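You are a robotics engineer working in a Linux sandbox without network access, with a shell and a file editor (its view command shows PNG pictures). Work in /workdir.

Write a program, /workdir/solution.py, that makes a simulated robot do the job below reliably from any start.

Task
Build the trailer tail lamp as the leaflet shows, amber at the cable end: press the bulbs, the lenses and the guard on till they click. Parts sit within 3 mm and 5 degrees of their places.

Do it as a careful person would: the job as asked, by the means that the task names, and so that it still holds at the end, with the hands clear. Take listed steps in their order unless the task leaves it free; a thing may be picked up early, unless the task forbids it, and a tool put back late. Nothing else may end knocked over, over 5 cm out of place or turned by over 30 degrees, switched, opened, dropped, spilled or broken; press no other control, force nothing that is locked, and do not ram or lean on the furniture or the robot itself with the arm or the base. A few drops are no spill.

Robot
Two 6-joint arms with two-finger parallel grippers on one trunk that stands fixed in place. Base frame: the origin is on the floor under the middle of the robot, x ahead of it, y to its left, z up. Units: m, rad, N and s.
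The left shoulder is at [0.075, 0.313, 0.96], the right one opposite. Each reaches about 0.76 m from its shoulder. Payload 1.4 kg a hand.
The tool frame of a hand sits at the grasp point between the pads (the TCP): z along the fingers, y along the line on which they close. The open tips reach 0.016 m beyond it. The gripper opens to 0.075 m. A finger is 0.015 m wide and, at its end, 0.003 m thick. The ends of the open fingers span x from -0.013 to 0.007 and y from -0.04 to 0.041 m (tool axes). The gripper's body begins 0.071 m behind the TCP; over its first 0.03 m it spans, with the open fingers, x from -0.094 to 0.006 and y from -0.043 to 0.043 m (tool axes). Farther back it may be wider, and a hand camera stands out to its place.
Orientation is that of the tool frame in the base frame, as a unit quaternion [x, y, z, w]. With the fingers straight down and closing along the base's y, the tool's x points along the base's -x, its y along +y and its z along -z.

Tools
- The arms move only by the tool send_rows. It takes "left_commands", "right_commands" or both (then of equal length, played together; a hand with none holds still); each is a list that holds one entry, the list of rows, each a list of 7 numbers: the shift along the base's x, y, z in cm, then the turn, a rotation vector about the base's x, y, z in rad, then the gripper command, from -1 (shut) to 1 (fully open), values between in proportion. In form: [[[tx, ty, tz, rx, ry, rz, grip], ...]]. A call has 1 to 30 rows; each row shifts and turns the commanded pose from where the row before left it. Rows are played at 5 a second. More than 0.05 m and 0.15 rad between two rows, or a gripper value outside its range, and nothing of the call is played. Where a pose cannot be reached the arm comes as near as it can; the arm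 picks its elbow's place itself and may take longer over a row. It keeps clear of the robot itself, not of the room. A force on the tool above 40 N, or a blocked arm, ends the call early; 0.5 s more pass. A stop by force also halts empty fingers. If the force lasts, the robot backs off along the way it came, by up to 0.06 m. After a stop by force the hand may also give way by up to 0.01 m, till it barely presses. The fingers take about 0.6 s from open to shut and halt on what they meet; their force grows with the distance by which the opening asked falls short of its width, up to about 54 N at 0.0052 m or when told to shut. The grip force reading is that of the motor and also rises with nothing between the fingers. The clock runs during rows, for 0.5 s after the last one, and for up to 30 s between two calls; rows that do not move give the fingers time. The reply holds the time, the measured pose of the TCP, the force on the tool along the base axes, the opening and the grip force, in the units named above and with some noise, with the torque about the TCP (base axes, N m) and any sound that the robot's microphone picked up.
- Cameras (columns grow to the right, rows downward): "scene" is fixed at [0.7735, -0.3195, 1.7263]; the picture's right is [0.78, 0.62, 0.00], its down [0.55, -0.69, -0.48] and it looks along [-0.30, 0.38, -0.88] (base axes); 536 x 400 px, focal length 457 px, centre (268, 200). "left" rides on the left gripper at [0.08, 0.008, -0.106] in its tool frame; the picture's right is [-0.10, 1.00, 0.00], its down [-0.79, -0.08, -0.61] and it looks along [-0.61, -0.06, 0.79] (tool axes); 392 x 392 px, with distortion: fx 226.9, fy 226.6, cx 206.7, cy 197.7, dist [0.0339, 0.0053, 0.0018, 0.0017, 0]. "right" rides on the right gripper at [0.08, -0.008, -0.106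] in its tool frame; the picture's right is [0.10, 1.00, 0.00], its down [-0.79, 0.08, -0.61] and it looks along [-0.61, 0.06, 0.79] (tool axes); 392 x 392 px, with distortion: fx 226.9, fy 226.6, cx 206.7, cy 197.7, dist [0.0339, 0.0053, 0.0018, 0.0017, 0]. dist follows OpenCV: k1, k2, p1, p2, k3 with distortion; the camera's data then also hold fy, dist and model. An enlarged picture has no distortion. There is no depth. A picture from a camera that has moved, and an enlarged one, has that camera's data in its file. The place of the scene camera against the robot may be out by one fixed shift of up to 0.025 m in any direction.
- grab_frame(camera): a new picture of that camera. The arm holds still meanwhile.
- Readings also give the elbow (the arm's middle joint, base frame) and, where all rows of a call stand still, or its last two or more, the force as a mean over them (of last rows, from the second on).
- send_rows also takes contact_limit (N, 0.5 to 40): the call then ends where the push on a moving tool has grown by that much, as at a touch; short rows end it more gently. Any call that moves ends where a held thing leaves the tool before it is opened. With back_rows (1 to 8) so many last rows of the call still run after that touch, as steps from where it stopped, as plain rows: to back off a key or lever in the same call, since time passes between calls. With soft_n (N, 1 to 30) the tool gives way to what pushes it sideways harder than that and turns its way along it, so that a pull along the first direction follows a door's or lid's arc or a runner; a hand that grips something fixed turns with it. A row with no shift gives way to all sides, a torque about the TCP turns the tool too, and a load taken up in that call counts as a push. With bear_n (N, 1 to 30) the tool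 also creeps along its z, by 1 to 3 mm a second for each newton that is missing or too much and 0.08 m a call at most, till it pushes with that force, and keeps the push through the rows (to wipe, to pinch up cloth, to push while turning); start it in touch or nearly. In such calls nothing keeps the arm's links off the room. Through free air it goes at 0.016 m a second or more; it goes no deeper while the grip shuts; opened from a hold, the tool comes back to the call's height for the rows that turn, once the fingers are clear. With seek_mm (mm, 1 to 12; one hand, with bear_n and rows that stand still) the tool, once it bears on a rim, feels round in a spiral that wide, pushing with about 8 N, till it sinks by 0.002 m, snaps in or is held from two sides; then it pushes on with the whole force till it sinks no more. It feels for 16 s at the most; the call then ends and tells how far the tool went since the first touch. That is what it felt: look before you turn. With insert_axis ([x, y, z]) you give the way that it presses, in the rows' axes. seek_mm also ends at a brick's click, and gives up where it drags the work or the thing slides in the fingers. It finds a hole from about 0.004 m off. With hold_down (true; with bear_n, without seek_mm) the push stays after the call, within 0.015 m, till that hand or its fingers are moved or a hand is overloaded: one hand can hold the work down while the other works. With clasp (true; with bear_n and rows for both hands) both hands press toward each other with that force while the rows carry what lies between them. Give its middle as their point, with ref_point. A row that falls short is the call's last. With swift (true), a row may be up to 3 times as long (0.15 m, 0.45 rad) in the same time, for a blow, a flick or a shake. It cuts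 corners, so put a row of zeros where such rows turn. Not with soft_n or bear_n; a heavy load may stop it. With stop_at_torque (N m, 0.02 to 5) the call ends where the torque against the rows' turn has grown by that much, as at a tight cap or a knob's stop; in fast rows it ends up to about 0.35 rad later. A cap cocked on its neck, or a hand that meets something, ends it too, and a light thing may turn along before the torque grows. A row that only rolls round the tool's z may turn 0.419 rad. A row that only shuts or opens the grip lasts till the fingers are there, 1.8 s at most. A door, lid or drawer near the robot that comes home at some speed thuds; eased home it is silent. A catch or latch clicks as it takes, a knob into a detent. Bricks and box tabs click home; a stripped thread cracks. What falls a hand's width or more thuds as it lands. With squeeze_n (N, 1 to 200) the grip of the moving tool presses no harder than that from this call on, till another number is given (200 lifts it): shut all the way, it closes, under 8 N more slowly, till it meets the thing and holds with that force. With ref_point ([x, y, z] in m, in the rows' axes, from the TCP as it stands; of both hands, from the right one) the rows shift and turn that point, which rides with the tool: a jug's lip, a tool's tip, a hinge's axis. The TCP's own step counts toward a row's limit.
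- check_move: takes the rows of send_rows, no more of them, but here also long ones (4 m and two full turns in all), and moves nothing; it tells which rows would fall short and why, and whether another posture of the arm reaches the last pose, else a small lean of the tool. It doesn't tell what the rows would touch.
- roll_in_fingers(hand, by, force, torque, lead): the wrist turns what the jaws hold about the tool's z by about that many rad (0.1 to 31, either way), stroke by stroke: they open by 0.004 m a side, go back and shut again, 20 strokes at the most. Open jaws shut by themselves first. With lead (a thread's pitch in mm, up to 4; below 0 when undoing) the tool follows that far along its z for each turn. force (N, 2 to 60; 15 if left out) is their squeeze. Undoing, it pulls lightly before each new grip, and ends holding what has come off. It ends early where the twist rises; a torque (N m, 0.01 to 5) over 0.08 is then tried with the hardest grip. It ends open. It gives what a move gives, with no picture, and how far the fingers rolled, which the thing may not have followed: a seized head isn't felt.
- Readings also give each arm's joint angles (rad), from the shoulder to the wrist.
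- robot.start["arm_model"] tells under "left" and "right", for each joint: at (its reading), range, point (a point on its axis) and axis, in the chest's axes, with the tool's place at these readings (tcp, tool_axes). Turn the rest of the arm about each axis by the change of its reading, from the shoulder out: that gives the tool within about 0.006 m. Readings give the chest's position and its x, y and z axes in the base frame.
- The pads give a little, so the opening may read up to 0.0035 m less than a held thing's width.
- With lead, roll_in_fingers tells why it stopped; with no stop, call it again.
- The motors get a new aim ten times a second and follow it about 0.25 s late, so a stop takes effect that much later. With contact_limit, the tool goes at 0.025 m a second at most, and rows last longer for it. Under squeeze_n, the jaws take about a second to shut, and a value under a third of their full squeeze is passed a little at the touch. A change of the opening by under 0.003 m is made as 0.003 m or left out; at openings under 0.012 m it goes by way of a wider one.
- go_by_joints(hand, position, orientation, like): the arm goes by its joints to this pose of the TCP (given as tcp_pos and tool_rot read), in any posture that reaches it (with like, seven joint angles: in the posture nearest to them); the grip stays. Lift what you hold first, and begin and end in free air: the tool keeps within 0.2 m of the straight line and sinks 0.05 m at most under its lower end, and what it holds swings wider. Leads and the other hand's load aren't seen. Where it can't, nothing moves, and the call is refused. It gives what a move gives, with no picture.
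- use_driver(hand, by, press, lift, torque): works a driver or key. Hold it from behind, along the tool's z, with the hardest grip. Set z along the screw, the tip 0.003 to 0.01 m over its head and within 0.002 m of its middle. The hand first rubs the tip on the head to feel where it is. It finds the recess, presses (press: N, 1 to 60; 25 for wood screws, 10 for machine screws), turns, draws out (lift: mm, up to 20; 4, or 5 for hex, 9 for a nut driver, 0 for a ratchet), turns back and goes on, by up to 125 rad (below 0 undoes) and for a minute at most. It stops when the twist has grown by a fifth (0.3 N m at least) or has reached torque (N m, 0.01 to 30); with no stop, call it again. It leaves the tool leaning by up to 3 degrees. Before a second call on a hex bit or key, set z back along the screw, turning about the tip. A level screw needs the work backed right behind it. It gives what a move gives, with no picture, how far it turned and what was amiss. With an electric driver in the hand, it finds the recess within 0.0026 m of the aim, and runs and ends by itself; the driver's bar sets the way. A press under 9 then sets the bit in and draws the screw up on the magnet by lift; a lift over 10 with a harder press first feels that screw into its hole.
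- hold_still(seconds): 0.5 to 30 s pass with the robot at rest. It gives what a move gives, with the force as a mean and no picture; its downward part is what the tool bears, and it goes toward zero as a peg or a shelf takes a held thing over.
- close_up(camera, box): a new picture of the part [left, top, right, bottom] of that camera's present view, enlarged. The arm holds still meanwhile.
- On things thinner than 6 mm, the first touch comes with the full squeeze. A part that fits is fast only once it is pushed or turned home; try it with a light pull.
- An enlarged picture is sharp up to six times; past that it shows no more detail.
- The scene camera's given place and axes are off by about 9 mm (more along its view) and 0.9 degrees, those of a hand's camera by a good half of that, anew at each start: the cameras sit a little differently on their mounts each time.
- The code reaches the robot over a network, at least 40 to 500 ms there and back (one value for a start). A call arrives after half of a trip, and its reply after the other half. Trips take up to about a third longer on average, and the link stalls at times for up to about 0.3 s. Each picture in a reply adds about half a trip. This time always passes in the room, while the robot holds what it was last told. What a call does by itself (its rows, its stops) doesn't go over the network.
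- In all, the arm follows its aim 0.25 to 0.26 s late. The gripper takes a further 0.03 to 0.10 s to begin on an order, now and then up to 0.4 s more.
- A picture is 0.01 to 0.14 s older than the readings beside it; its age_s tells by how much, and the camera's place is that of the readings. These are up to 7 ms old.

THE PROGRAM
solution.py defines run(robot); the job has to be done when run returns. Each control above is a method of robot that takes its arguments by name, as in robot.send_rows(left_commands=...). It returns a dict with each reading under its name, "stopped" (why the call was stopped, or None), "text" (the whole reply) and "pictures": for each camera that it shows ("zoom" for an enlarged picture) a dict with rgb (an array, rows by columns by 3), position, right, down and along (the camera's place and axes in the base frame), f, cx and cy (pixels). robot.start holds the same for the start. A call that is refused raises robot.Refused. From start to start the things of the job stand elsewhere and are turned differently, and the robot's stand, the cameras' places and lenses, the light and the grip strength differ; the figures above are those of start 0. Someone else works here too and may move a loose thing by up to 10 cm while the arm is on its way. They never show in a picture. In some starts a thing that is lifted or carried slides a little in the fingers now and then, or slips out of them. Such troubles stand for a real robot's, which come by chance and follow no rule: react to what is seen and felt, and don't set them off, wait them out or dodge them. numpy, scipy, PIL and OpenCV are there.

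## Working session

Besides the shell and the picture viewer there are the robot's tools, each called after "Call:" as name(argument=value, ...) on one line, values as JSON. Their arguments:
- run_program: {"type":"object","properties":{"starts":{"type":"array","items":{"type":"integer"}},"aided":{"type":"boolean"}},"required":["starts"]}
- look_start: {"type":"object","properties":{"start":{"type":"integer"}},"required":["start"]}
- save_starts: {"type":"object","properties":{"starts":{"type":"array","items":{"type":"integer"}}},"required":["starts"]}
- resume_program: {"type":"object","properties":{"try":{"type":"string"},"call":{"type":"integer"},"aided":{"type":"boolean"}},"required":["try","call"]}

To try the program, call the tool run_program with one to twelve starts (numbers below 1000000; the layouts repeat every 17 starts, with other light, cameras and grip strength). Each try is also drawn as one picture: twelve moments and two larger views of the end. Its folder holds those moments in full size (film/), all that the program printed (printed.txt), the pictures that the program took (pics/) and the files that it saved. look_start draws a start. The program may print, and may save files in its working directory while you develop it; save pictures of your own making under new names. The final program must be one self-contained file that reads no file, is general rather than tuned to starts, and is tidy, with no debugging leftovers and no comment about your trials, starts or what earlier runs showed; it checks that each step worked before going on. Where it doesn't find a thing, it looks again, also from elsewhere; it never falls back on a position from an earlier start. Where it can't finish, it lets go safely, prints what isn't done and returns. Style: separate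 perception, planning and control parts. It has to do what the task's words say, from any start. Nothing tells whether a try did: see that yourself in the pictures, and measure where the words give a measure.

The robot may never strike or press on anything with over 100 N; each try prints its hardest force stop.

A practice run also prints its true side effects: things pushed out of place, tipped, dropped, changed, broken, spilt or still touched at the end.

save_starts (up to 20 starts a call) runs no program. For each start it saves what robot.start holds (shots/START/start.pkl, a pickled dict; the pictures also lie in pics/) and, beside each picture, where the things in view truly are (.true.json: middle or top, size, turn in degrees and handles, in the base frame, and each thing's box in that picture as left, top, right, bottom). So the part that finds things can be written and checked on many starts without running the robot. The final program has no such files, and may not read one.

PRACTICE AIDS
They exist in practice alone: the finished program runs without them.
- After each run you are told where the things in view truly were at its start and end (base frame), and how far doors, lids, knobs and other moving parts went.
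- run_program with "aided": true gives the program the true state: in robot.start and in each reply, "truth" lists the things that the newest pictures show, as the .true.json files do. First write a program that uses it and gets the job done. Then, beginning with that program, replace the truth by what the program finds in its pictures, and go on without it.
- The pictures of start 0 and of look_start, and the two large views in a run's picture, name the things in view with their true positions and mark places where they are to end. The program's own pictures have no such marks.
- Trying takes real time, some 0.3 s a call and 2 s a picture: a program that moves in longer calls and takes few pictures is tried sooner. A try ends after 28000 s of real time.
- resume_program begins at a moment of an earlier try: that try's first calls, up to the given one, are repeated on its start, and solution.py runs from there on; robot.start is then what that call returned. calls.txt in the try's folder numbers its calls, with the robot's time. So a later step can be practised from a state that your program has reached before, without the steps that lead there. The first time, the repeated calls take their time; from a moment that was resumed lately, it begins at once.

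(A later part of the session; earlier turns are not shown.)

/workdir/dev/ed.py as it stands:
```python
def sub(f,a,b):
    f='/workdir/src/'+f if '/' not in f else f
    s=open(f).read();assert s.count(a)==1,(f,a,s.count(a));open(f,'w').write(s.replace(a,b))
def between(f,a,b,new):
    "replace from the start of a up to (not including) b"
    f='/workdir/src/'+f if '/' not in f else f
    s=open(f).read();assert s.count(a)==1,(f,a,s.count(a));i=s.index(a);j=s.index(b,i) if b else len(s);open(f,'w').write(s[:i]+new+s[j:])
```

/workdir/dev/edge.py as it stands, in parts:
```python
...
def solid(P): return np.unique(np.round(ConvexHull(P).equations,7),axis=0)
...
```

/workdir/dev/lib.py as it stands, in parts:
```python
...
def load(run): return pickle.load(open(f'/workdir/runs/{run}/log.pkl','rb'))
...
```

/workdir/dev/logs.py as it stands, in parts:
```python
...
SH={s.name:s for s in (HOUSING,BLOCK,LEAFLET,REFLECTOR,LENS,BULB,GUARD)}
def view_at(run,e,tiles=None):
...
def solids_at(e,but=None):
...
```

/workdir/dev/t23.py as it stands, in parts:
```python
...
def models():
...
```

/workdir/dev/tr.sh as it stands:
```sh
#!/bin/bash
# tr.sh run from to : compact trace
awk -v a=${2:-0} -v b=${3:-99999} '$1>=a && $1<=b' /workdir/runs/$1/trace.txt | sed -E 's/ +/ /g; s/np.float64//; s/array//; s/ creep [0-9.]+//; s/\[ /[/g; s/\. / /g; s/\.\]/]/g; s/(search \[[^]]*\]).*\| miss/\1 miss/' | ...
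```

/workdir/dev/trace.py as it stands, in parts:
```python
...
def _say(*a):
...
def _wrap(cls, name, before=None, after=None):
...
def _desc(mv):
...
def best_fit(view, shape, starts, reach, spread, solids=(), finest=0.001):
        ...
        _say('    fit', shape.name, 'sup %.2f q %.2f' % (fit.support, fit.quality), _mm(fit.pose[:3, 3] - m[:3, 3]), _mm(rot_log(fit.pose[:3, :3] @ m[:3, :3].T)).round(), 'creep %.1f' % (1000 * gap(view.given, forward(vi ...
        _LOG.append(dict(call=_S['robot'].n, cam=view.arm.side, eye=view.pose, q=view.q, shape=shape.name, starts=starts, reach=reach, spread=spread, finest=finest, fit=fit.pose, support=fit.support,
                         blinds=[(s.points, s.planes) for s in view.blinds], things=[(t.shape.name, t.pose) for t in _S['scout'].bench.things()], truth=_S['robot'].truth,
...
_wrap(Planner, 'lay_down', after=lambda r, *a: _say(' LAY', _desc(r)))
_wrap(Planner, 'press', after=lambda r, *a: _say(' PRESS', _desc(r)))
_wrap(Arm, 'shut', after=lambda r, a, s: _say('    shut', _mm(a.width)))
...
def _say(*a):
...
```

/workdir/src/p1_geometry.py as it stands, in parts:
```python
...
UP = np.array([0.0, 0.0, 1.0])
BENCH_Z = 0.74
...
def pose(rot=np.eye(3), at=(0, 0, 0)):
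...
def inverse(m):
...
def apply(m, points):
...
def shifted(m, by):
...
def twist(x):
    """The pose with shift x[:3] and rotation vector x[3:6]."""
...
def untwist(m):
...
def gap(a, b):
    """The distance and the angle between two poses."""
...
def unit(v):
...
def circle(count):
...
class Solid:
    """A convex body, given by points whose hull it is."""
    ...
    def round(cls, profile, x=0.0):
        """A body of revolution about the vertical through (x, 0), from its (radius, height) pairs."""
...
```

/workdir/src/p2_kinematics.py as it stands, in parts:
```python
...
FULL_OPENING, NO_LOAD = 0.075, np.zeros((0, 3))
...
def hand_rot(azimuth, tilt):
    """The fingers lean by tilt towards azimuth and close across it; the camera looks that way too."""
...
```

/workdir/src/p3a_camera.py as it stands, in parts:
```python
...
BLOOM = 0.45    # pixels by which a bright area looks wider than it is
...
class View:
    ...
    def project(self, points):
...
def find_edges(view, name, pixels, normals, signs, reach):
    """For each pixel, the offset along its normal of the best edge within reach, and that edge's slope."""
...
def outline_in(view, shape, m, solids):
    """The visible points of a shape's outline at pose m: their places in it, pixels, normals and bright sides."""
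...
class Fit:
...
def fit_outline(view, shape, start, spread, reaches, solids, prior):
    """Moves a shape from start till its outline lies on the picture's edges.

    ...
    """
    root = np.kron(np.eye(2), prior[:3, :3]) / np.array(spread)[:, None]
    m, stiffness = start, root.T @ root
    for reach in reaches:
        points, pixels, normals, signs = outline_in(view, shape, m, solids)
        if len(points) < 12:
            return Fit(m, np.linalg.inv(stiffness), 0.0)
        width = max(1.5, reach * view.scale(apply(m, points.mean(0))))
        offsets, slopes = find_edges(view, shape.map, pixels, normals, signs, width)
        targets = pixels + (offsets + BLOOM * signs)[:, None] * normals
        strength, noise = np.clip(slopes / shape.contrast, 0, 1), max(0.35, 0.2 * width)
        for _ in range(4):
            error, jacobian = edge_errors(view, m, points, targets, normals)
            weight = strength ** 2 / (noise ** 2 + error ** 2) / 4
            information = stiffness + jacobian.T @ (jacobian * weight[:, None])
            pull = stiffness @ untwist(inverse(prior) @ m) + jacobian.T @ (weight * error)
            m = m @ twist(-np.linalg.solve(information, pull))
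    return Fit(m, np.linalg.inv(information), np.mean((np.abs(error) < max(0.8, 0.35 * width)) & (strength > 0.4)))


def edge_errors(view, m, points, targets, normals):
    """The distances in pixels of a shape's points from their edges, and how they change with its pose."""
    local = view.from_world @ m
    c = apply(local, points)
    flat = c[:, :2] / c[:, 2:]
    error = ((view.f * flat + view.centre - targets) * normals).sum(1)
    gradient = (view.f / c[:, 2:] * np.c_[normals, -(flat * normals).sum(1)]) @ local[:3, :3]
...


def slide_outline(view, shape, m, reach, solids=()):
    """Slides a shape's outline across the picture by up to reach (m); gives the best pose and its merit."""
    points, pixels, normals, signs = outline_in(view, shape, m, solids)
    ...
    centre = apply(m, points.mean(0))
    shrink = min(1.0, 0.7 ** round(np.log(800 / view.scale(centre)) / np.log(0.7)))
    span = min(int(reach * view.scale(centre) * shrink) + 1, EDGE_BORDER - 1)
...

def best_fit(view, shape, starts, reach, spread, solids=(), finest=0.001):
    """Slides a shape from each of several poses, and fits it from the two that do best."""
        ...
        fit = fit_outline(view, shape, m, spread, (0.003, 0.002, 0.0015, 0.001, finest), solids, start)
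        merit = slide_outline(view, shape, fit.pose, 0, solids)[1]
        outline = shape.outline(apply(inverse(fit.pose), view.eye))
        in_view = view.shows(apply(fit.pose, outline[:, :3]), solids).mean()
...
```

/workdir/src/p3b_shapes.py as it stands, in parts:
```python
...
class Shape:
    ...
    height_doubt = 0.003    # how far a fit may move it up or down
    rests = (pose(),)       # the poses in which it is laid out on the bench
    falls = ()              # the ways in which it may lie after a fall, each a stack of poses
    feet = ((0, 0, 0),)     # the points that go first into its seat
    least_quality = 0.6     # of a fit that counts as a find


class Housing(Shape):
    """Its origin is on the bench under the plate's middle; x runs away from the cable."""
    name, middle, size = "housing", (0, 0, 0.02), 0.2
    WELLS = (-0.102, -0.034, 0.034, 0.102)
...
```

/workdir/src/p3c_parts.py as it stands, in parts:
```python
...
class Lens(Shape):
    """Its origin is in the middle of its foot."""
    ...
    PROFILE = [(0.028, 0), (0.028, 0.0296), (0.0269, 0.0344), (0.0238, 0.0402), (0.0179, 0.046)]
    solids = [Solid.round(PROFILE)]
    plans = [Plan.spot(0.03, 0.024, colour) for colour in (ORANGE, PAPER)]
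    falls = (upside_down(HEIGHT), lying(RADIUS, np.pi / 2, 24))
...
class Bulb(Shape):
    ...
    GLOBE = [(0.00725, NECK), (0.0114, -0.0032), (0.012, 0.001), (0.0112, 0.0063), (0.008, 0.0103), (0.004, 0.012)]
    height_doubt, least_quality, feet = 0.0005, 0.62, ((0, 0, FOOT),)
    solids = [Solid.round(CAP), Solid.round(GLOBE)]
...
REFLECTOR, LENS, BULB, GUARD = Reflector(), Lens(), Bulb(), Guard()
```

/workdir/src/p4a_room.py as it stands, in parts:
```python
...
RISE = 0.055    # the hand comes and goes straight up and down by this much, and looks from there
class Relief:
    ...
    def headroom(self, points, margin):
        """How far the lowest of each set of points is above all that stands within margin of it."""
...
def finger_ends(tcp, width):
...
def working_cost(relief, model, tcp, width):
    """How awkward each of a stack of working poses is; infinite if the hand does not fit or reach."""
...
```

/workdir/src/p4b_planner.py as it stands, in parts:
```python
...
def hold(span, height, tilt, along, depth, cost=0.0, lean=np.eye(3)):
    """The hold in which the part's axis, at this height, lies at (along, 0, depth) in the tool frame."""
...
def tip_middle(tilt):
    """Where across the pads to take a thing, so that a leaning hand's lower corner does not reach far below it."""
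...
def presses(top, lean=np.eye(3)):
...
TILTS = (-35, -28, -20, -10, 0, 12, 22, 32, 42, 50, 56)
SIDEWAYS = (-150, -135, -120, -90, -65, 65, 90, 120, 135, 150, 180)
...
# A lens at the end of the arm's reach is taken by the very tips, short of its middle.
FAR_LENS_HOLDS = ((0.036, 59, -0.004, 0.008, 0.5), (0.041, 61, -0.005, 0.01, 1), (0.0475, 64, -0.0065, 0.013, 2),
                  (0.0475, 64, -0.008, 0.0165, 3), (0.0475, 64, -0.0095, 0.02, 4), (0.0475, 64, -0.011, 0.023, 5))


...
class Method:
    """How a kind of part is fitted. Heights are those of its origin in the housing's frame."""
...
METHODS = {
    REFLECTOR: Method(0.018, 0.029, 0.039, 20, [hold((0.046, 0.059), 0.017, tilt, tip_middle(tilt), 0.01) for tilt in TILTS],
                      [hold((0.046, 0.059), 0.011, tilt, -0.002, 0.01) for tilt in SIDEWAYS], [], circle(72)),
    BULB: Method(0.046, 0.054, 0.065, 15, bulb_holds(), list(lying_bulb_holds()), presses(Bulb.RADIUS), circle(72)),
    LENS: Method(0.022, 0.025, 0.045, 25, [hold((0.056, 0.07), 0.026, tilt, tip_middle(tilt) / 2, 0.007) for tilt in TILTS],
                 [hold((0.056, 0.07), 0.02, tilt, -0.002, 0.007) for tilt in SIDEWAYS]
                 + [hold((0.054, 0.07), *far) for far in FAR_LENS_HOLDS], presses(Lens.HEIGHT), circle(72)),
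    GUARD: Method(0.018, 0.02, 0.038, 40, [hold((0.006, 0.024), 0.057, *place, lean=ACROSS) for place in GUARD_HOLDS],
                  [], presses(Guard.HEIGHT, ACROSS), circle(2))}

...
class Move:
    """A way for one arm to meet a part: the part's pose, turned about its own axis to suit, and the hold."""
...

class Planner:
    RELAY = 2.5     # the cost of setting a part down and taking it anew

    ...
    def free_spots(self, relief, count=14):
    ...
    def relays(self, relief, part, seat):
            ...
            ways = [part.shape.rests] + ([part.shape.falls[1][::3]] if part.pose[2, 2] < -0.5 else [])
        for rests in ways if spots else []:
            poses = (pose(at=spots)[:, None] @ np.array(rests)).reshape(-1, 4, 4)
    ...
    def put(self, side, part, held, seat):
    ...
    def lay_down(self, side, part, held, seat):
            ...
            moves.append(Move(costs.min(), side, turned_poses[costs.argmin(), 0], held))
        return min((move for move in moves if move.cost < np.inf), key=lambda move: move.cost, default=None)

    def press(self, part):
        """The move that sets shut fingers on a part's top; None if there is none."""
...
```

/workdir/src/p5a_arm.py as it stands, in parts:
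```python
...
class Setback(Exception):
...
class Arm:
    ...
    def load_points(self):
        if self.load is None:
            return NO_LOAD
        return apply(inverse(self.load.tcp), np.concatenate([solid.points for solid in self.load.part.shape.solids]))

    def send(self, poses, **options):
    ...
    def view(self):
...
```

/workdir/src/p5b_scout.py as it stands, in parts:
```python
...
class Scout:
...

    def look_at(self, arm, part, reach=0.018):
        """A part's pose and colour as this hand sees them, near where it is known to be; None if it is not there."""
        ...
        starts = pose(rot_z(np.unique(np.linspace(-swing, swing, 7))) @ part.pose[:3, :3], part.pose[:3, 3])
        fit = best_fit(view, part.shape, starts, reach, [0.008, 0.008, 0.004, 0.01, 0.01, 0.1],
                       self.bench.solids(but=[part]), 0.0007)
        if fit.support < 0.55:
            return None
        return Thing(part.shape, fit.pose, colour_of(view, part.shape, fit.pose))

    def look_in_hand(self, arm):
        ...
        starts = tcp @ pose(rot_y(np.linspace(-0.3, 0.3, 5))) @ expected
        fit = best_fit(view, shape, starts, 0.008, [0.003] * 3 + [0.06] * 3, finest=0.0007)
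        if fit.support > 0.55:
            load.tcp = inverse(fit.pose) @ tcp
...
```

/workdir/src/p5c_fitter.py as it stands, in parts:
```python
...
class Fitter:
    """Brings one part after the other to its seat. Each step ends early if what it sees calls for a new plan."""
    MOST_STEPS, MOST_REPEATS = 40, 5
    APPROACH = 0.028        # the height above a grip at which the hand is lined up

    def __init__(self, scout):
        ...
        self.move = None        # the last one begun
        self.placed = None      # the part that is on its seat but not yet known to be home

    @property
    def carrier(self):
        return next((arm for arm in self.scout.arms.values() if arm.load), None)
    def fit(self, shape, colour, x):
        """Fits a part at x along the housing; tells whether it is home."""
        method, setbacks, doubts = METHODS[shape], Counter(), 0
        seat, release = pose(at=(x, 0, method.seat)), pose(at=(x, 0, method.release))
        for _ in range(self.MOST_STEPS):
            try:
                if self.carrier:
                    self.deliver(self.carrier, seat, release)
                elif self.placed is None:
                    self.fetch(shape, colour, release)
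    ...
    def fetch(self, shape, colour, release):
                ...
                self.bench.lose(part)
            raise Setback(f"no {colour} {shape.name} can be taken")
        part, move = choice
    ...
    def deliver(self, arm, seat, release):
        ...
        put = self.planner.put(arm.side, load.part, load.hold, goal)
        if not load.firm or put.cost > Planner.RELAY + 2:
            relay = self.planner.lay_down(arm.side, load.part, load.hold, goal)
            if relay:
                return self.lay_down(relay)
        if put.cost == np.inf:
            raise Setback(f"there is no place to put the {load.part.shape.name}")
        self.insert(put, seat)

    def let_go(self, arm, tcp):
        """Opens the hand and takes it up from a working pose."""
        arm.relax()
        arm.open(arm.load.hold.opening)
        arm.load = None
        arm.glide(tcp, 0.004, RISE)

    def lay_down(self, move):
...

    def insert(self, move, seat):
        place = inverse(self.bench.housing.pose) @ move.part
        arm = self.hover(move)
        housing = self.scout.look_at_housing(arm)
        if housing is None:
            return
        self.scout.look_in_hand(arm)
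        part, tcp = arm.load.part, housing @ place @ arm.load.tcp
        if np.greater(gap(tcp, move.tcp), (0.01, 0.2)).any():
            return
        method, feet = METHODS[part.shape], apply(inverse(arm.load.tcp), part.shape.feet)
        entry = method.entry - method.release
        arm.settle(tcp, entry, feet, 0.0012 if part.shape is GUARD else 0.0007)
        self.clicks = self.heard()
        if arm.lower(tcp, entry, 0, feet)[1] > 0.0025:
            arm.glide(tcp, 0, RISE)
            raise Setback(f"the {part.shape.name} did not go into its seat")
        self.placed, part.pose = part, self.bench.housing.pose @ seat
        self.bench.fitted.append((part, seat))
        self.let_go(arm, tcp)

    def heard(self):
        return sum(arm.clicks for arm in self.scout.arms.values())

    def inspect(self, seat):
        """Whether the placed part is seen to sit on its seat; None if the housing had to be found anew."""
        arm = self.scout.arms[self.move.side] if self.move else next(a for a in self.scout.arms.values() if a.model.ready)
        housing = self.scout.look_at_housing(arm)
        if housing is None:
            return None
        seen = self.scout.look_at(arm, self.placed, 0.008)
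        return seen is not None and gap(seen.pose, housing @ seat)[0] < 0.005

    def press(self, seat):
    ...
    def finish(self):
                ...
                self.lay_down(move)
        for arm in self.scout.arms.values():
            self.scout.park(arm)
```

View /workdir/v/a.png

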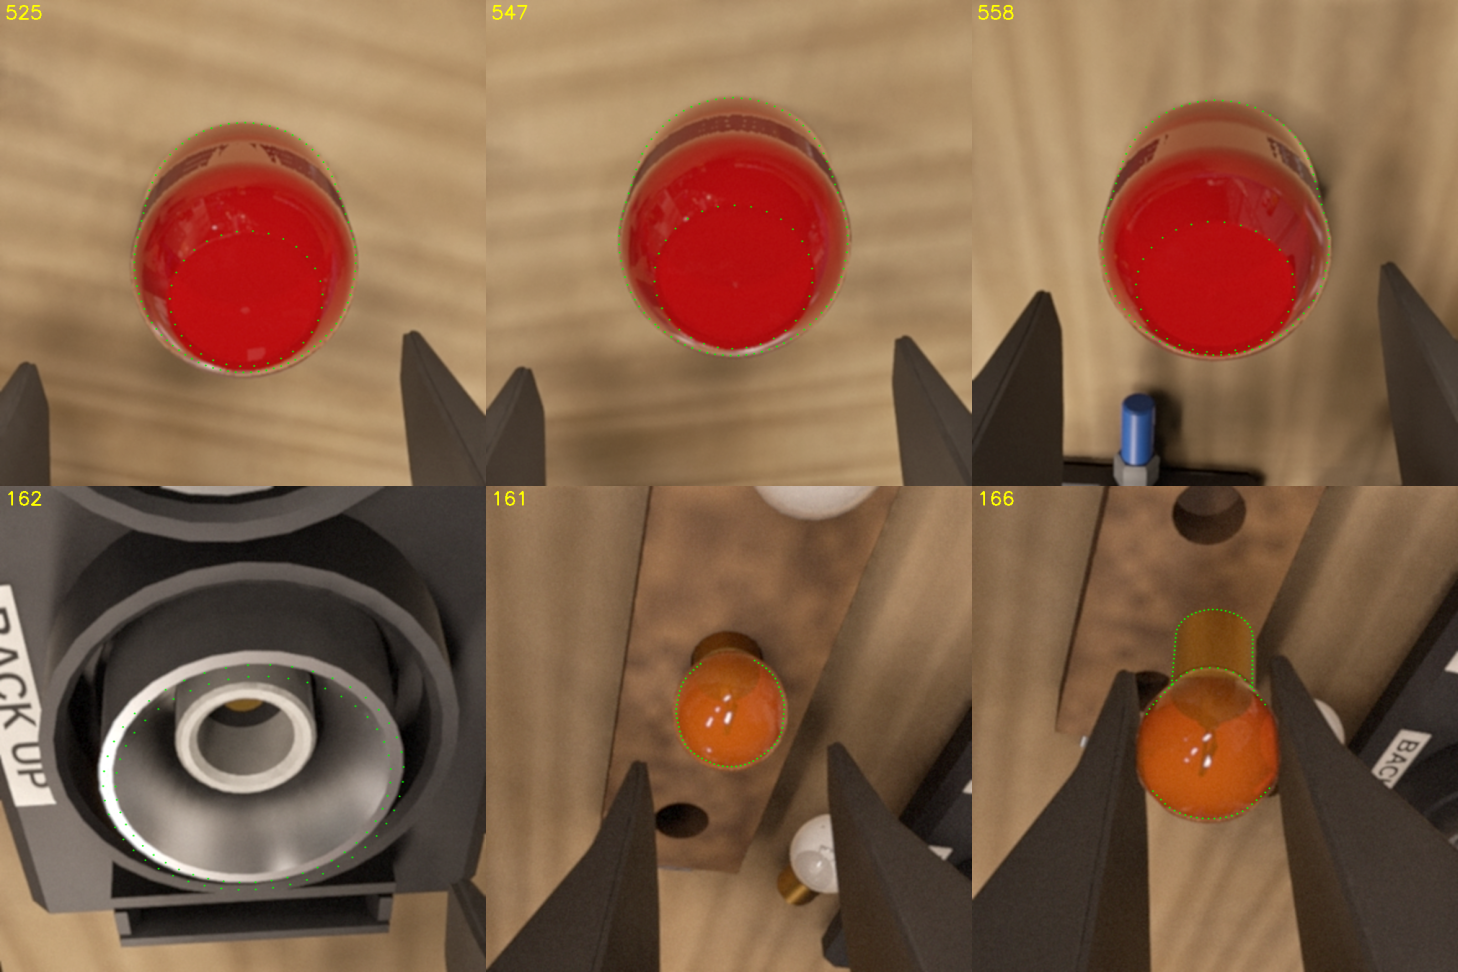

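```bash
cd /workdir && python3 - <<'E'
import sys; sys.path.insert(0,'dev')
from ed import *
between('p3a_camera.py','''    root = np.kron(np.eye(2), prior''','''def edge_errors(''','''    root = np.kron(np.eye(2), prior[:3, :3]) / np.array(spread)[:, None]
    m, stiffness, swell = start, np.eye(7), 0.0     # the seventh unknown: how far outside the outline the edges seem to be
    stiffness[:6, :6] = root.T @ root
    for reach in reaches:
        points, pixels, normals, signs = outline_in(view, shape, m, solids)
        if len(points) < 12:
            return Fit(m, np.linalg.inv(stiffness)[:6, :6], 0.0)
        scale = view.scale(apply(m, points.mean(0)))
        outward = np.sign(((pixels - view.project(apply(m, shape.middle))) * normals).sum(1)) * shape.edge_doubt * scale
        pixels, width = pixels + (swell * outward)[:, None] * normals, max(1.5, reach * scale)
        offsets, slopes = find_edges(view, shape.map, pixels, normals, signs, width)
        targets = pixels + (offsets + BLOOM * signs)[:, None] * normals
        strength, noise = np.clip(slopes / shape.contrast, 0, 1), max(0.35, 0.2 * width)
        for _ in range(4):
            error, jacobian = edge_errors(view, m, points, targets, normals)
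            error, jacobian = error + swell * outward, np.c_[jacobian, outward]
            weight = strength ** 2 / (noise ** 2 + error ** 2) / 4
            information = stiffness + jacobian.T @ (jacobian * weight[:, None])
            pull = stiffness @ np.r_[untwist(inverse(prior) @ m), swell] + jacobian.T @ (weight * error)
            step = -np.linalg.solve(information, pull)
            m, swell = m @ twist(step), swell + step[6]
    return Fit(m, np.linalg.inv(information)[:6, :6], np.mean((np.abs(error) < max(0.8, 0.35 * width)) & (strength > 0.4)))


''')
sub('p3a_camera.py','''def slide_outline(view, shape, m, reach, solids=()):
    """Slides a shape's outline across the picture by up to reach (m); gives the best pose and its merit."""''','''def slide_outline(view, shape, m, reach, solids, pitch=0.00125):
    """Slides a shape's outline across the picture by up to reach, in steps of pitch; gives the best pose and its merit."""''')
sub('p3a_camera.py','np.log(800 / view.scale(centre))','-np.log(pitch * view.scale(centre))')
sub('p3a_camera.py','''        merit = slide_outline(view, shape, fit.pose, 0, solids)[1]
''','''        if finest < 0.001:      # edges that run side by side may have been taken for one another
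            m = slide_outline(view, shape, pose(start[:3, :3], fit.pose[:3, 3]), 0.003, solids, 0.0005)[0]
            second = fit_outline(view, shape, m, spread, (0.001, 0.001, finest, finest), solids, start)
            fit = second if second.support > fit.support + 0.05 else fit
        merit = slide_outline(view, shape, fit.pose, 0, solids)[1]
''')
sub('p3b_shapes.py','''    rests = (pose(),) ''','''    edge_doubt = 0.0        # how far a glossy surface may move its edges in or out
    rests = (pose(),) ''')
sub('p3c_parts.py','''    solids = [Solid.round(PROFILE)]
''','''    contrast, edge_doubt = 0.015, 0.0003
    solids = [Solid.round(PROFILE)]
''')
sub('p3c_parts.py','height_doubt, least_quality, feet = 0.0005, 0.62, ((0, 0, FOOT),)','height_doubt, edge_doubt, least_quality, feet = 0.0005, 0.0003, 0.62, ((0, 0, FOOT),)')
E
cd dev; cat > t38.py <<'E'
"t38.py shape runs... : refit logged close looks; old against new"
from logs import *
name=sys.argv[1]
for run in sys.argv[2:]:
    o=[]
    for e in load(run):
        if e.get('shape')!=name or 'fit' not in e: continue
        v=view_at(run,e);held=e['held'];f=best_fit(v,SH[name],e['starts'],e['reach'],e['spread'],() if held else solids_at(e),e['finest'])
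        m=e['starts'][len(e['starts'])//2];R=e['tcp'][:3,:3] if held else np.eye(3)
        d=lambda p:'%.1f,%.1f,%.1f'%tuple((p[:3,3]-m[:3,3])@R*1000)
        o.append('%d%s %.2f(%s)>%.2f/%.2f(%s)'%(e['call'],'H'*held,e['support'],d(e['fit']),f.support,f.quality,d(f.pose)))
    print(run,' '.join(o[:int(os.environ.get('N',99))]).replace('0.','.'))
E
export OMP_NUM_THREADS=1; N=26 python3 t38.py lens 026_start17; python3 t38.py bulb 026_start25 026_start20;  python3 t38.py reflector 026_start26
```

```text
026_start17 402 .84(.5,-3.4,1.8)>.87/.89(.8,-3.2,1.4) 407 .84(-.4,.1,1.2)>.85/.87(-.1,.2,1.0) 413H .88(-.1,-1.1,.2)>.88/.85(-.2,-1.1,.3) 416H .83(.4,-.1,-.2)>.81/.83(.5,-.2,-.3) 449 .77(-.3,-2.5,-.1)>.76/.84(-.0,-2.2,-.4) 452 .72(.6,1.2,-.7)>.73/.83(.3,.9,-.4) 457H .66(.4,-.9,-.5)>.66/.80(.4,-.9,-.4) 460H .63(-.0,-.6,.0)>.79/.85(-.8,-.4,-.6) 495 .91(-1.5,-3.2,-.7)>.91/.92(-1.6,-3.2,-.7) 500 .63(2.6,.6,-1.0)>.64/.78(2.4,.5,-.9) 503 .63(-.1,-.1,-.7)>.64/.78(-.5,-.3,-.5) 508H .82(-.2,-1.7,-1.5)>.83/.89(-.9,-1.8,-.8) 511H .76(-1.2,-.2,1.1)>.77/.87(-1.0,-.2,.7) 525 .40(3.6,5.7,-4.1)>.40/.65(3.6,5.6,-3.8) 533 .40(3.6,-1.4,-8.9)>.43/.58(3.3,-2.2,-8.3) 547 .51(-.0,.4,-2.4)>.56/.74(-.1,.3,-2.1) 556 .85(.3,-1.8,.4)>.83/.87(.4,-1.8,.2) 558 .42(.9,-.5,-3.4)>.60/.75(.3,-1.0,-1.8) 566 .39(-1.4,.4,-4.9)>.64/.78(-2.0,.0,-1.3) 591 .79(.6,-1.3,.2)>.78/.84(.7,-1.3,.2) 593 .46(.8,-.7,-3.6)>.61/.75(.1,-1.2,-1.8) 610 .42(1.4,-.5,-4.1)>.55/.73(1.5,-1.1,-2.0) 618 .78(1.7,-.2,.3)>.79/.85(1.7,-.1,.4) 621 .43(.3,-.7,-3.0)>.50/.70(.4,-.4,-3.1) 629 .40(-.4,2.2,-4.6)>.67/.79(-1.1,1.8,-.9) 637 .59(1.1,-1.4,-1.7)>.58/.75(1.0,-1.5,-1.4)
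026_start25 157 .66(1.7,-5.4,-8.7)>.65/.80(.8,-2.6,-4.8) 161 .81(.1,-.2,-7.5)>.77/.86(-.6,1.9,-5.0) 166H .83(.4,-1.7,-4.2)>.84/.84(-.0,-1.7,-3.6)
026_start20 186 .79(.8,1.8,-3.1)>.78/.85(.8,1.8,-3.3) 189 .73(.4,-.1,-3.0)>.72/.82(.2,-.1,-2.5) 194H .85(1.7,2.5,-1.3)>.78/.76(.1,3.1,.0) 196H .87(-1.1,.5,.7)>.87/.77(-1.0,.5,.6) 206 .95(-3.0,2.0,-2.2)>.95/.93(-2.9,2.0,-1.6) 209 .79(-.1,-.1,-2.0)>.97/.95(-.0,.2,-1.0) 214H .93(.4,.3,-1.4)>.93/.92(.1,.3,-1.0) 218H .99(.4,-.2,-.9)>.99/.92(.7,-.2,-1.5) 241 .98(.1,.2,-.1)>.98/.93(.1,.2,.9) 244 1.00(-.1,.0,.4)>1.00/.94(-.1,.0,.7) 249H .97(1.0,-3.7,.3)>.97/.92(.6,-3.6,1.1) 252H .88(.4,-.1,-.8)>.88/.86(.7,-.2,-1.3) 280 .95(.6,.2,.9)>.95/.89(.7,.4,.7) 282 .95(.0,-.1,.8)>.97/.86(.5,.6,.1) 288H .88(1.2,.8,-2.0)>.85/.81(.9,.8,-1.7)
026_start26 58 .85(2.3,-.6,.6)>.85/.82(2.3,-.6,.6) 60 .89(-.0,.5,.6)>.89/.83(-.0,.5,.6) 66H .77(-.0,-2.6,.4)>.77/.76(-.0,-2.6,.4) 69H .90(.0,.1,.0)>.90/.78(.0,.1,.0) 78 .88(-.6,.9,2.7)>.88/.86(-.6,.9,2.7) 82 .87(-.5,3.2,2.0)>.87/.84(-.5,3.2,2.0) 84 .85(.1,.1,1.9)>.85/.82(.1,.1,1.9) 89H .70(-1.1,.2,.6)>.70/.69(-1.1,.2,.6) 93H .88(.5,-.0,-.8)>.88/.78(.5,-.0,-.8) 107 .91(-.7,.3,2.6)>.91/.87(-.7,.3,2.6) 111 .84(-.6,2.1,2.5)>.84/.83(-.6,2.1,2.5) 114 .92(-.1,.4,2.3)>.92/.86(-.1,.4,2.3) 119H .84(-1.3,2.5,.6)>.84/.80(-1.3,2.5,.6) 123H .89(.5,-.1,-.5)>.89/.82(.5,-.1,-.5) 132 .96(-.5,.6,2.4)>.96/.91(-.5,.6,2.4) 135 .89(-.9,1.9,3.5)>.89/.86(-.9,1.9,3.5) 140 .87(-.5,.1,3.4)>.87/.84(-.5,.1,3.4) 146H .92(-.3,1.1,.6)>.92/.78(-.3,1.1,.6) 149H .91(-.0,.1,.0)>.91/.82(-.0,.1,.0) 162 .26(.6,-1.0,2.2)>.89/.86(.4,1.5,2.6) 164 .26(.6,-.9,2.3)>.83/.84(.4,1.5,2.7) 258 .38(-12.8,-4.9,-.8)>.38/.38(-12.8,-4.9,-.8) 286 .28(1.3,25.4,2.2)>.25/.45(1.1,25.2,-.1)
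```

```bash
cd /workdir && W=200 dev/tr.sh 026_start17 331 353 | grep -v "PUT\|PRESS"; W=200 dev/tr.sh 026_start17 162 176 | grep -v "FETCH"; echo; for r in 026_start17 026_start20 026_start25 026_start26; do grep "miss.*|" runs/$r/trace.txt | sed -E 's/\([^)]*\)//g; s/ +/ /g; s/ miss//' | grep " v " | cut -c1-110 | tr '\n' ';'; echo; done
```

```text
 331 fit bulb sup 0.99 q 0.94 [-0.4 0.2 0 ] [-11 5 3]
 331 in hand [1.6 -0.1 -0 -10.1 -8.1 2.7]
 334 fit housing sup 0.85 q 0.12 [-1.1 -0.6 0.1] [4 23 -7]
 335 fit bulb sup 0.87 q 0.89 [-1.3 0.5 0.3] [-9 -32 -20]
 335 in hand [0.6 -0.3 1.1 -24.2 24.6 -11.5]
 342 miss 0.7/1.9 0.6/-1.0 | v 0.8/3.1 1.1/2.8(-2,1,7N) 2.2/2.7(-3,3,6N) 4.9/2.6(-3,1,7N)
 342 !!! SETBACK the bulb did not go into its seat
 344 fit housing sup 0.56 q 0.08 [0.6 0.3 0.2] [-3 19 -4]
 345 fit bulb sup 0.99 q 0.90 [1.4 0.4 -2.4] [-21 131 -12]
 345 in hand [1.3 -0.5 -0.9 -22.7 -107.1 -29.6]
 353 miss 1.6/1.8 0.4/-0.3 | v 0.4/1.2 0.3/1.0 0.2/-1.3 0.2/-1.3
 163 fit bulb sup 0.89 q 0.87 [-2.5 -2.9 -3.7] [-4 0 9]
 165 miss 0.5/1.2 |
 165 fit bulb sup 0.71 q 0.80 [0.2 0.3 -4.2] [-6 0 -12]
 167 miss v 3.2/0.5 3.2/0.5
 167 !!! SETBACK the fingers missed the bulb
 170 fit bulb sup 0.73 q 0.80 [0 -0.2 -4.5] [-7 -1 9]
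 172 miss 0.5/1.1 |
 172 fit bulb sup 0.61 q 0.74 [-0.2 0.3 -4.4] [-8 -0 -7]
 176 miss v 0.9/1.2 0.9/-0.4 0.9/-0.4
 176 shut 22.6

 63 0.6/0.6 | v 1.1/0.4 1.1/0.4; 85 0.6/1.7 | v 0.5/2.1 0.6/-0.6 0.6/-0.6; 111 1.2/0.2 0.8/0.6 0.4/-0.2 | v 1.8/2.5 1.2/-0.7 1.2/-0.7; 139 0.4/0.5 | v 0.5/1.2 0.5/1.2 0.7/1.2 0.6/1.1; 160 1.2/1.5 | v 1.0/0.4 0.3/-1.0 0.3/-0.0; 188 0.8/1.6 0.4/-0.6 | v 0.5/-0.6 0.5/-0.6; 228 1.2/1.1 0.7/0.2 0.7/-0.1 0.1/0.4 | v 0.7/1.6 0.7/1.4 0.8/1.3 0.7/1.1; 263 2.8/1.7 0.8/0.5 | v 0.5/-0.7 0.5/0.3; 284 0.6/2.2 0.3/-0.9 | v 0.6/-0.7 0.6/-0.7; 320 0.7/1.8 | v 0.2/1.3 0.3/-0.8 0.3/0.2; 342 0.7/1.9 0.6/-1.0 | v 0.8/3.1 1.1/2.8 2.2/2.7 4.9/2.6; 353 1.6/1.8 0.4/-0.3 | v 0.4/1.2 0.3/1.0 0.2/-1.3 0.2/-1.3; 425 1.8/8.4 3.1/9.5 1.7/6.9 0.7/-1.0 | v 0.5/2.6 0.9/-0.2 0.9/-0.2; 471 6.2/17.6 0.7/3.5 1.1/1.1 0.7/-0.3 1.1/0.4 1.2/-2.4 | v 0.6/1.1 0.6/-0.1 0.6/-0.1; 520 2.9/-3.5 0.6/0.7 | v 0.8/1.7 2.3/1.3 3.3/1.2 4.0/2.1;
 82 2.1/4.8 0.4/-0.4 | v 0.5/0.1 0.5/0.1; 109 1.9/5.9 0.2/0.2 | v 0.8/0.3 0.8/0.3; 133 1.4/4.2 | v 1.4/3.4 1.7/1.5 1.7/1.4 1.7/2.2; 154 1.8/6.9 0.6/-0.3 | v 0.2/-0.0 0.2/-0.0; 181 2.8/5.8 2.0/-0.8 0.6/1.2 | v 1.0/1.1 1.2/-0.2 1.2/-0.2; 202 0.6/1.6 | v 1.4/1.4 1.4/-1.1 1.4/-0.1; 224 0.9/1.0 0.3/0.6 | v 0.5/0.8 0.5/0.8; 262 2.2/2.7 1.4/-0.7 0.3/-0.1 | v 0.1/2.5 0.3/2.3 0.2/2.1 0.5/2.0;
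 78 1.7/2.0 0.4/-0.1 | v 0.2/0.5 0.2/0.5; 106 1.8/2.5 1.1/-0.2 0.8/0.6 0.6/1.0 | v 0.4/1.4 0.2/-0.9 0.2/-0.9; 130 0.9/4.4 1.0/-0.5 1.6/0.6 1.4/-0.3 0.7/0.5 | v 0.7/0.2 0.7/0.2; 153 1.8/1.4 0.2/-0.8 | v 0.3/-0.7 0.3/-0.7;
 77 0.7/0.8 | v 0.5/1.6 0.2/1.3 0.3/-0.0 0.3/-0.0; 106 1.2/2.8 1.7/-1.9 1.0/-0.1 1.4/1.6 1.4/-0.0 1.1/-0.2 | v 1.4/1.0 1.4/1.0 1.3/0.8 1.3/0.8; 131 2.4/8.4 1.6/-1.3 0.4/0.6 | v 0.5/0.5 0.5/0.5; 161 7.7/14.0 1.4/0.1 1.0/-1.2 2.2/2.3 2.7/-4.5 1.0/-1.8 | v 1.1/1.9 1.1/0.8 1.1/0.8;
```

```bash
cd /workdir && python3 - <<'E'
import sys; sys.path.insert(0,'dev')
from ed import *
sub('p3b_shapes.py','''    least_quality = 0.6     # of a fit that counts as a find
''','''    least_quality = 0.6     # of a fit that counts as a find

    @property
    def points(self):
        return np.concatenate([solid.points for solid in self.solids])
''')
sub('p5a_arm.py','''        if self.load is None:
            return NO_LOAD
        return apply(inverse(self.load.tcp), np.concatenate([solid.points for solid in self.load.part.shape.solids]))
''','''        return apply(inverse(self.load.tcp), self.load.part.shape.points) if self.load else NO_LOAD
''')
sub('p4b_planner.py','''FAR_LENS_HOLDS = ((0.036, 59, -0.004, 0.008, 0.5), (0.041, 61, -0.005, 0.01, 1), (0.0475, 64, -0.0065, 0.013, 2),
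                  (0.0475, 64, -0.008, 0.0165, 3), (0.0475, 64, -0.0095, 0.02, 4), (0.0475, 64, -0.011, 0.023, 5))
''','''FAR_LENS_HOLDS = [hold((0.054, 0.07), *place) for place in (
    (0.036, 59, -0.004, 0.008, 0.5), (0.041, 61, -0.005, 0.01, 1), (0.0475, 64, -0.0065, 0.013, 2),
    (0.0475, 64, -0.008, 0.0165, 3), (0.0475, 64, -0.0095, 0.02, 4), (0.0475, 64, -0.011, 0.023, 5))]
''')
between('p4b_planner.py','    LENS: Method(','    GUARD: Method(','''    LENS: Method(0.022, 0.025, 0.045, 25,
                 [hold((0.056, 0.07), 0.026, tilt, tip_middle(tilt) / 2, 0.007) for tilt in TILTS] + FAR_LENS_HOLDS[:1],
                 [hold((0.056, 0.07), 0.02, tilt, -0.002, 0.007) for tilt in SIDEWAYS] + FAR_LENS_HOLDS[1:],
                 presses(Lens.HEIGHT), circle(72)),
''')
sub('p4b_planner.py','''        for rests in ways if spots else []:''','''        for rests in ways if spots and part.shape is not GUARD else []:''')
sub('p4b_planner.py','''    def press(self, part):''','''    def set_aside(self, side, part, held):
        """The move that lets a held part go just over the bench, as nearly at rest as the hold allows; None if there is none."""
        relief, points = self.relief(), part.shape.points
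        poses = pose(hand_rot(circle(36)[:, None], np.radians(TILTS)).reshape(-1, 3, 3) @ held.tcp[:3, :3].T)
        lowest = apply(poses, points)[..., 2].min(1)
        drop = np.maximum(0, lowest + 0.003 - finger_ends(poses @ held.tcp, held.opening)[..., 2].min(1))
        lean = np.abs(np.arccos(np.clip(poses[:, 2, 2], -1, 1)) - np.arccos(part.shape.rests[-1][2, 2]))
        moves = []
        for spot in [part.pose[:3, 3], *self.free_spots(relief)]:
            placed = shifted(poses, (*spot[:2], BENCH_Z) + np.outer(drop - lowest, UP))
            costs = working_cost(relief, self.models[side], placed @ held.tcp, np.full(len(poses), held.opening))
            for margin, price in ((0.004, np.inf), (0.012, 2), (0.03, 2)):
                costs[relief.headroom(apply(placed, points), margin) < -0.001] += price
            costs += 10 * lean + 300 * drop
            moves.append(Move(costs.min(), side, placed[costs.argmin()], held))
        return cheapest(moves)

    def press(self, part):''')
sub('p4b_planner.py','''        return min((move for move in moves if move.cost < np.inf), key=lambda move: move.cost, default=None)

    def set_aside''','''        return cheapest(moves)

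    def set_aside''')
sub('p4b_planner.py','''        return min((move for move in moves if move.cost < np.inf), key=lambda move: move.cost, default=None)
''','''        return cheapest(moves)
''')
sub('p4b_planner.py','''class Planner:
''','''def cheapest(moves):
    return min((move for move in moves if move.cost < np.inf), key=lambda move: move.cost, default=None)


class Planner:
''')
# scout
sub('p5b_scout.py','''        fit = best_fit(view, part.shape, starts, reach, [0.008, 0.008, 0.004, 0.01, 0.01, 0.1],
                       self.bench.solids(but=[part]), 0.0007)
        if fit.support < 0.55:
            return None
''','''        fit = best_fit(view, part.shape, starts, reach, spread, self.bench.solids(but=[part]), 0.0007)
        if fit.quality < 0.55 and fit.support < 0.6:
            return None
''')
sub('p5b_scout.py','def look_at(self, arm, part, reach=0.018):','def look_at(self, arm, part, reach=0.018, spread=(0.008, 0.008, 0.0025, 0.01, 0.01, 0.1)):')
sub('p5b_scout.py','''[0.003] * 3 + [0.06] * 3, finest=0.0007)
        if fit.support > 0.55:''','''[0.003] * 3 + [0.06] * 3, self.bench.solids(), 0.0007)
        if fit.support > 0.5:''')
# fitter
between('p5c_fitter.py','''        if not load.firm or put.cost''','''    def let_go(''','''        if not load.firm or put.cost > Planner.RELAY + 2:
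            relay = self.planner.lay_down(arm.side, load.part, load.hold, goal)
            if relay:
                return self.lay_down(relay)
        if put.cost < np.inf:
            return self.insert(put, seat)
        self.set_aside(arm)

    def set_aside(self, arm):
        move = self.planner.set_aside(arm.side, arm.load.part, arm.load.hold)
        if move is None:
            raise Setback(f"there is no place to put the {arm.load.part.shape.name}")
        self.lay_down(move)

''')
between('p5c_fitter.py','''    def insert(self, move, seat):''','''    def heard(self):''','''    def insert(self, move, seat):
        place = inverse(self.bench.housing.pose) @ move.part
        arm = self.hover(move)
        housing = self.scout.look_at_housing(arm)
        if housing is None:
            return
        load, shape, aim = arm.load, arm.load.part.shape, None
        method, nudge = METHODS[shape], self.NUDGES[self.refusals % len(self.NUDGES)]
        goal = shifted(housing @ place, nudge * unit(move.tcp[:3, 0] * (1, 1, 0)))
        entry = method.entry - method.release
        for _ in range(3):
            self.scout.look_in_hand(arm)
            tcp, feet = goal @ load.tcp, apply(inverse(load.tcp), shape.feet)
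            if np.greater(gap(tcp, move.tcp), (0.01, 0.2)).any():
                return
            if aim is not None and np.abs(apply(aim, feet) - apply(tcp, feet))[:, :2].max() < 0.0012:
                break
            aim = tcp
            arm.settle(tcp, entry, feet, 0.0012 if shape is GUARD else 0.0007)
        self.clicks = self.heard()
        entered = arm.lower(aim, entry, 0, apply(inverse(aim) @ goal, shape.feet))[1] < 0.0025
        if entered:
            self.scout.look_in_hand(arm)
            entered = arm.miss(goal @ load.tcp, apply(inverse(load.tcp), shape.feet))[0] < 0.005
        if not entered and self.heard() == self.clicks:
            self.refusals += 1
            arm.glide(aim, 0, RISE)
            raise Setback(f"the {shape.name} did not go into its seat")
        self.placed, load.part.pose = load.part, self.bench.housing.pose @ seat
        self.bench.fitted.append((load.part, seat))
        self.let_go(arm, aim)

''')
sub('p5c_fitter.py','''    MOST_STEPS, MOST_REPEATS = 40, 5
''','''    MOST_STEPS, MOST_REPEATS = 40, 7
    NUDGES = (0, 0, 0.0012, -0.0012, 0.0022, -0.0022)   # of the aim, towards the camera's side, after each refusal
''')
sub('p5c_fitter.py','''not yet known to be home
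''','''not yet known to be home
        self.clicks = 0         # how many had been heard when it went in
        self.refusals = 0       # how often the present part would not go in
''')
sub('p5c_fitter.py','''        method, setbacks, doubts = METHODS[shape], Counter(), 0
''','''        method, setbacks, doubts, self.refusals = METHODS[shape], Counter(), 0, 0
''')
between('p5c_fitter.py','''        if self.carrier:
            arm = self.carrier
            move = self.planner.lay_down''','''        for arm in self.scout.arms.values():
            self.scout.park''','''        for _ in range(4):
            if self.carrier:
                self.set_aside(self.carrier)
''')
sub('p5c_fitter.py','raise Setback(f"no {colour} {shape.name} can be taken")','raise Setback(f"no {shape.name} for this place can be taken")')
sub('./dev/trace.py',"_wrap(Planner, 'press',","_wrap(Planner, 'set_aside', after=lambda r, *a: _say(' ASIDE', _desc(r)))\n_wrap(Planner, 'press',")
sub('./dev/trace.py',"fit=fit.pose, support=fit.support,","fit=fit.pose, support=fit.support, quality=fit.quality,")
E
ls runs/026_start25/ck runs/026_start20/ck | tr '\n' ' '; ./build.sh 026_start25 166
```

```text
runs/026_start20/ck: 108 110 122 133 144 153 155 169 180 182 194 202 214 224 238 249 262 276 288 60 72 81 83 99  runs/026_start25/ck: 105 107 117 129 131 142 152 154 166 53 67 77 79 92 2179 solution.py
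```

Call:
resume_program(try="026_start25", call=166)

```text
start 25: the program ran to its end; ended at 992 s after 252 calls; force stops 0; side effects: none; picture: runs/027_start25/film.png
truly, at the start (base frame, m): tail lamp housing middle [0.38, 0.24, 0.757], turned -90.0 degrees; reflector middle [0.19, 0.29, 0.751], turned -20.0 degrees; reflector middle [0.459, 0.507, 0.751], turned -19.0 degrees; reflector middle [0.572, 0.392, 0.751], turned 17.0 degrees; reflector middle [0.445, 0.596, 0.751], turned 39.0 degrees; amber bulb middle [0.265, 0.192, 0.765], turned -90.0 degrees; amber lens middle [0.437, -0.142, 0.763], turned -120.0 degrees; clear bulb middle [0.303, 0.311, 0.75], turned -66.0 degrees; red lens middle [0.634, -0.183, 0.763], turned -4.0 degrees; clear bulb middle [0.314, 0.115, 0.75], turned -8.0 degrees; red lens middle [0.483, 0.054, 0.763], turned -71.0 degrees; clear bulb middle [0.265, 0.248, 0.765], turned -90.0 degrees; white lens middle [0.602, -0.088, 0.763], turned -26.0 degrees; stone guard middle [0.493, 0.269, 0.771], turned 90.0 degrees
truly, at the end (base frame, m): tail lamp housing middle [0.38, 0.24, 0.757], turned -90.0 degrees; reflector middle [0.38, 0.118, 0.769], turned -157.0 degrees; reflector middle [0.379, 0.254, 0.769], turned 158.0 degrees; reflector middle [0.379, 0.186, 0.769], turned -68.0 degrees; reflector middle [0.379, 0.322, 0.769], turned -146.0 degrees; amber bulb middle [0.392, -0.004, 0.75], turned -128.0 degrees; amber lens middle [0.437, -0.142, 0.763], turned -120.0 degrees; clear bulb middle [0.303, 0.311, 0.75], turned -66.0 degrees; red lens middle [0.634, -0.183, 0.763], turned -4.0 degrees; clear bulb middle [0.314, 0.115, 0.75], turned -8.0 degrees; red lens middle [0.483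, 0.054, 0.763], turned -71.0 degrees; clear bulb middle [0.265, 0.248, 0.765], turned -90.0 degrees; white lens middle [0.602, -0.088, 0.763], turned -26.0 degrees; stone guard middle [0.493, 0.269, 0.771], turned 90.0 degrees
left 9
```

```bash
cd /workdir; ls; ls runs | tail -20; wc -l src/*; cat build.sh; cat dev/tr.sh
```

```text
__pycache__
build.sh
dev
mont.py
pics
runs
shots
solution.py
src
src_old
start0
v
018_start20
018_start25
018_start26
019_start20
019_start26
020_start43
020_start60
021_start17
021_start20
021_start25
021_start26
022_start26
023_start26
024_start26
025_start26
026_start17
026_start20
026_start25
026_start26
027_start25
    17 src/p0_head.py
   143 src/p1_geometry.py
   123 src/p2_kinematics.py
   296 src/p3a_camera.py
   154 src/p3b_shapes.py
    92 src/p3c_parts.py
   168 src/p3d_bench.py
   167 src/p4a_room.py
   300 src/p4b_planner.py
   181 src/p5a_arm.py
   151 src/p5b_scout.py
   239 src/p5c_fitter.py
    37 src/p6_job.py
  2068 total
#!/bin/bash
# build.sh [final | RUN CALL [PARTS]]
cd /workdir; cat src/p*.py > solution.py; [ "$1" = final ] || cat dev/trace.py >> solution.py
[ -n "$2" ] && printf '_CK = "%s"; _PARTS = %s\n' "$(cat runs/$1/ck/$2)" ${3:-99} >> solution.py
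python3 -c "import solution" && wc -l solution.py
#!/bin/bash
# tr.sh run from to : compact trace
awk -v a=${2:-0} -v b=${3:-99999} '$1>=a && $1<=b' /workdir/runs/$1/trace.txt | sed -E 's/ +/ /g; s/np.float64//; s/array//; s/ creep [0-9.]+//; s/\[ /[/g; s/\. / /g; s/\.\]/]/g; s/(search \[[^]]*\]).*\| miss/\1 miss/' | uniq | cut -c1-${W:-170}
```

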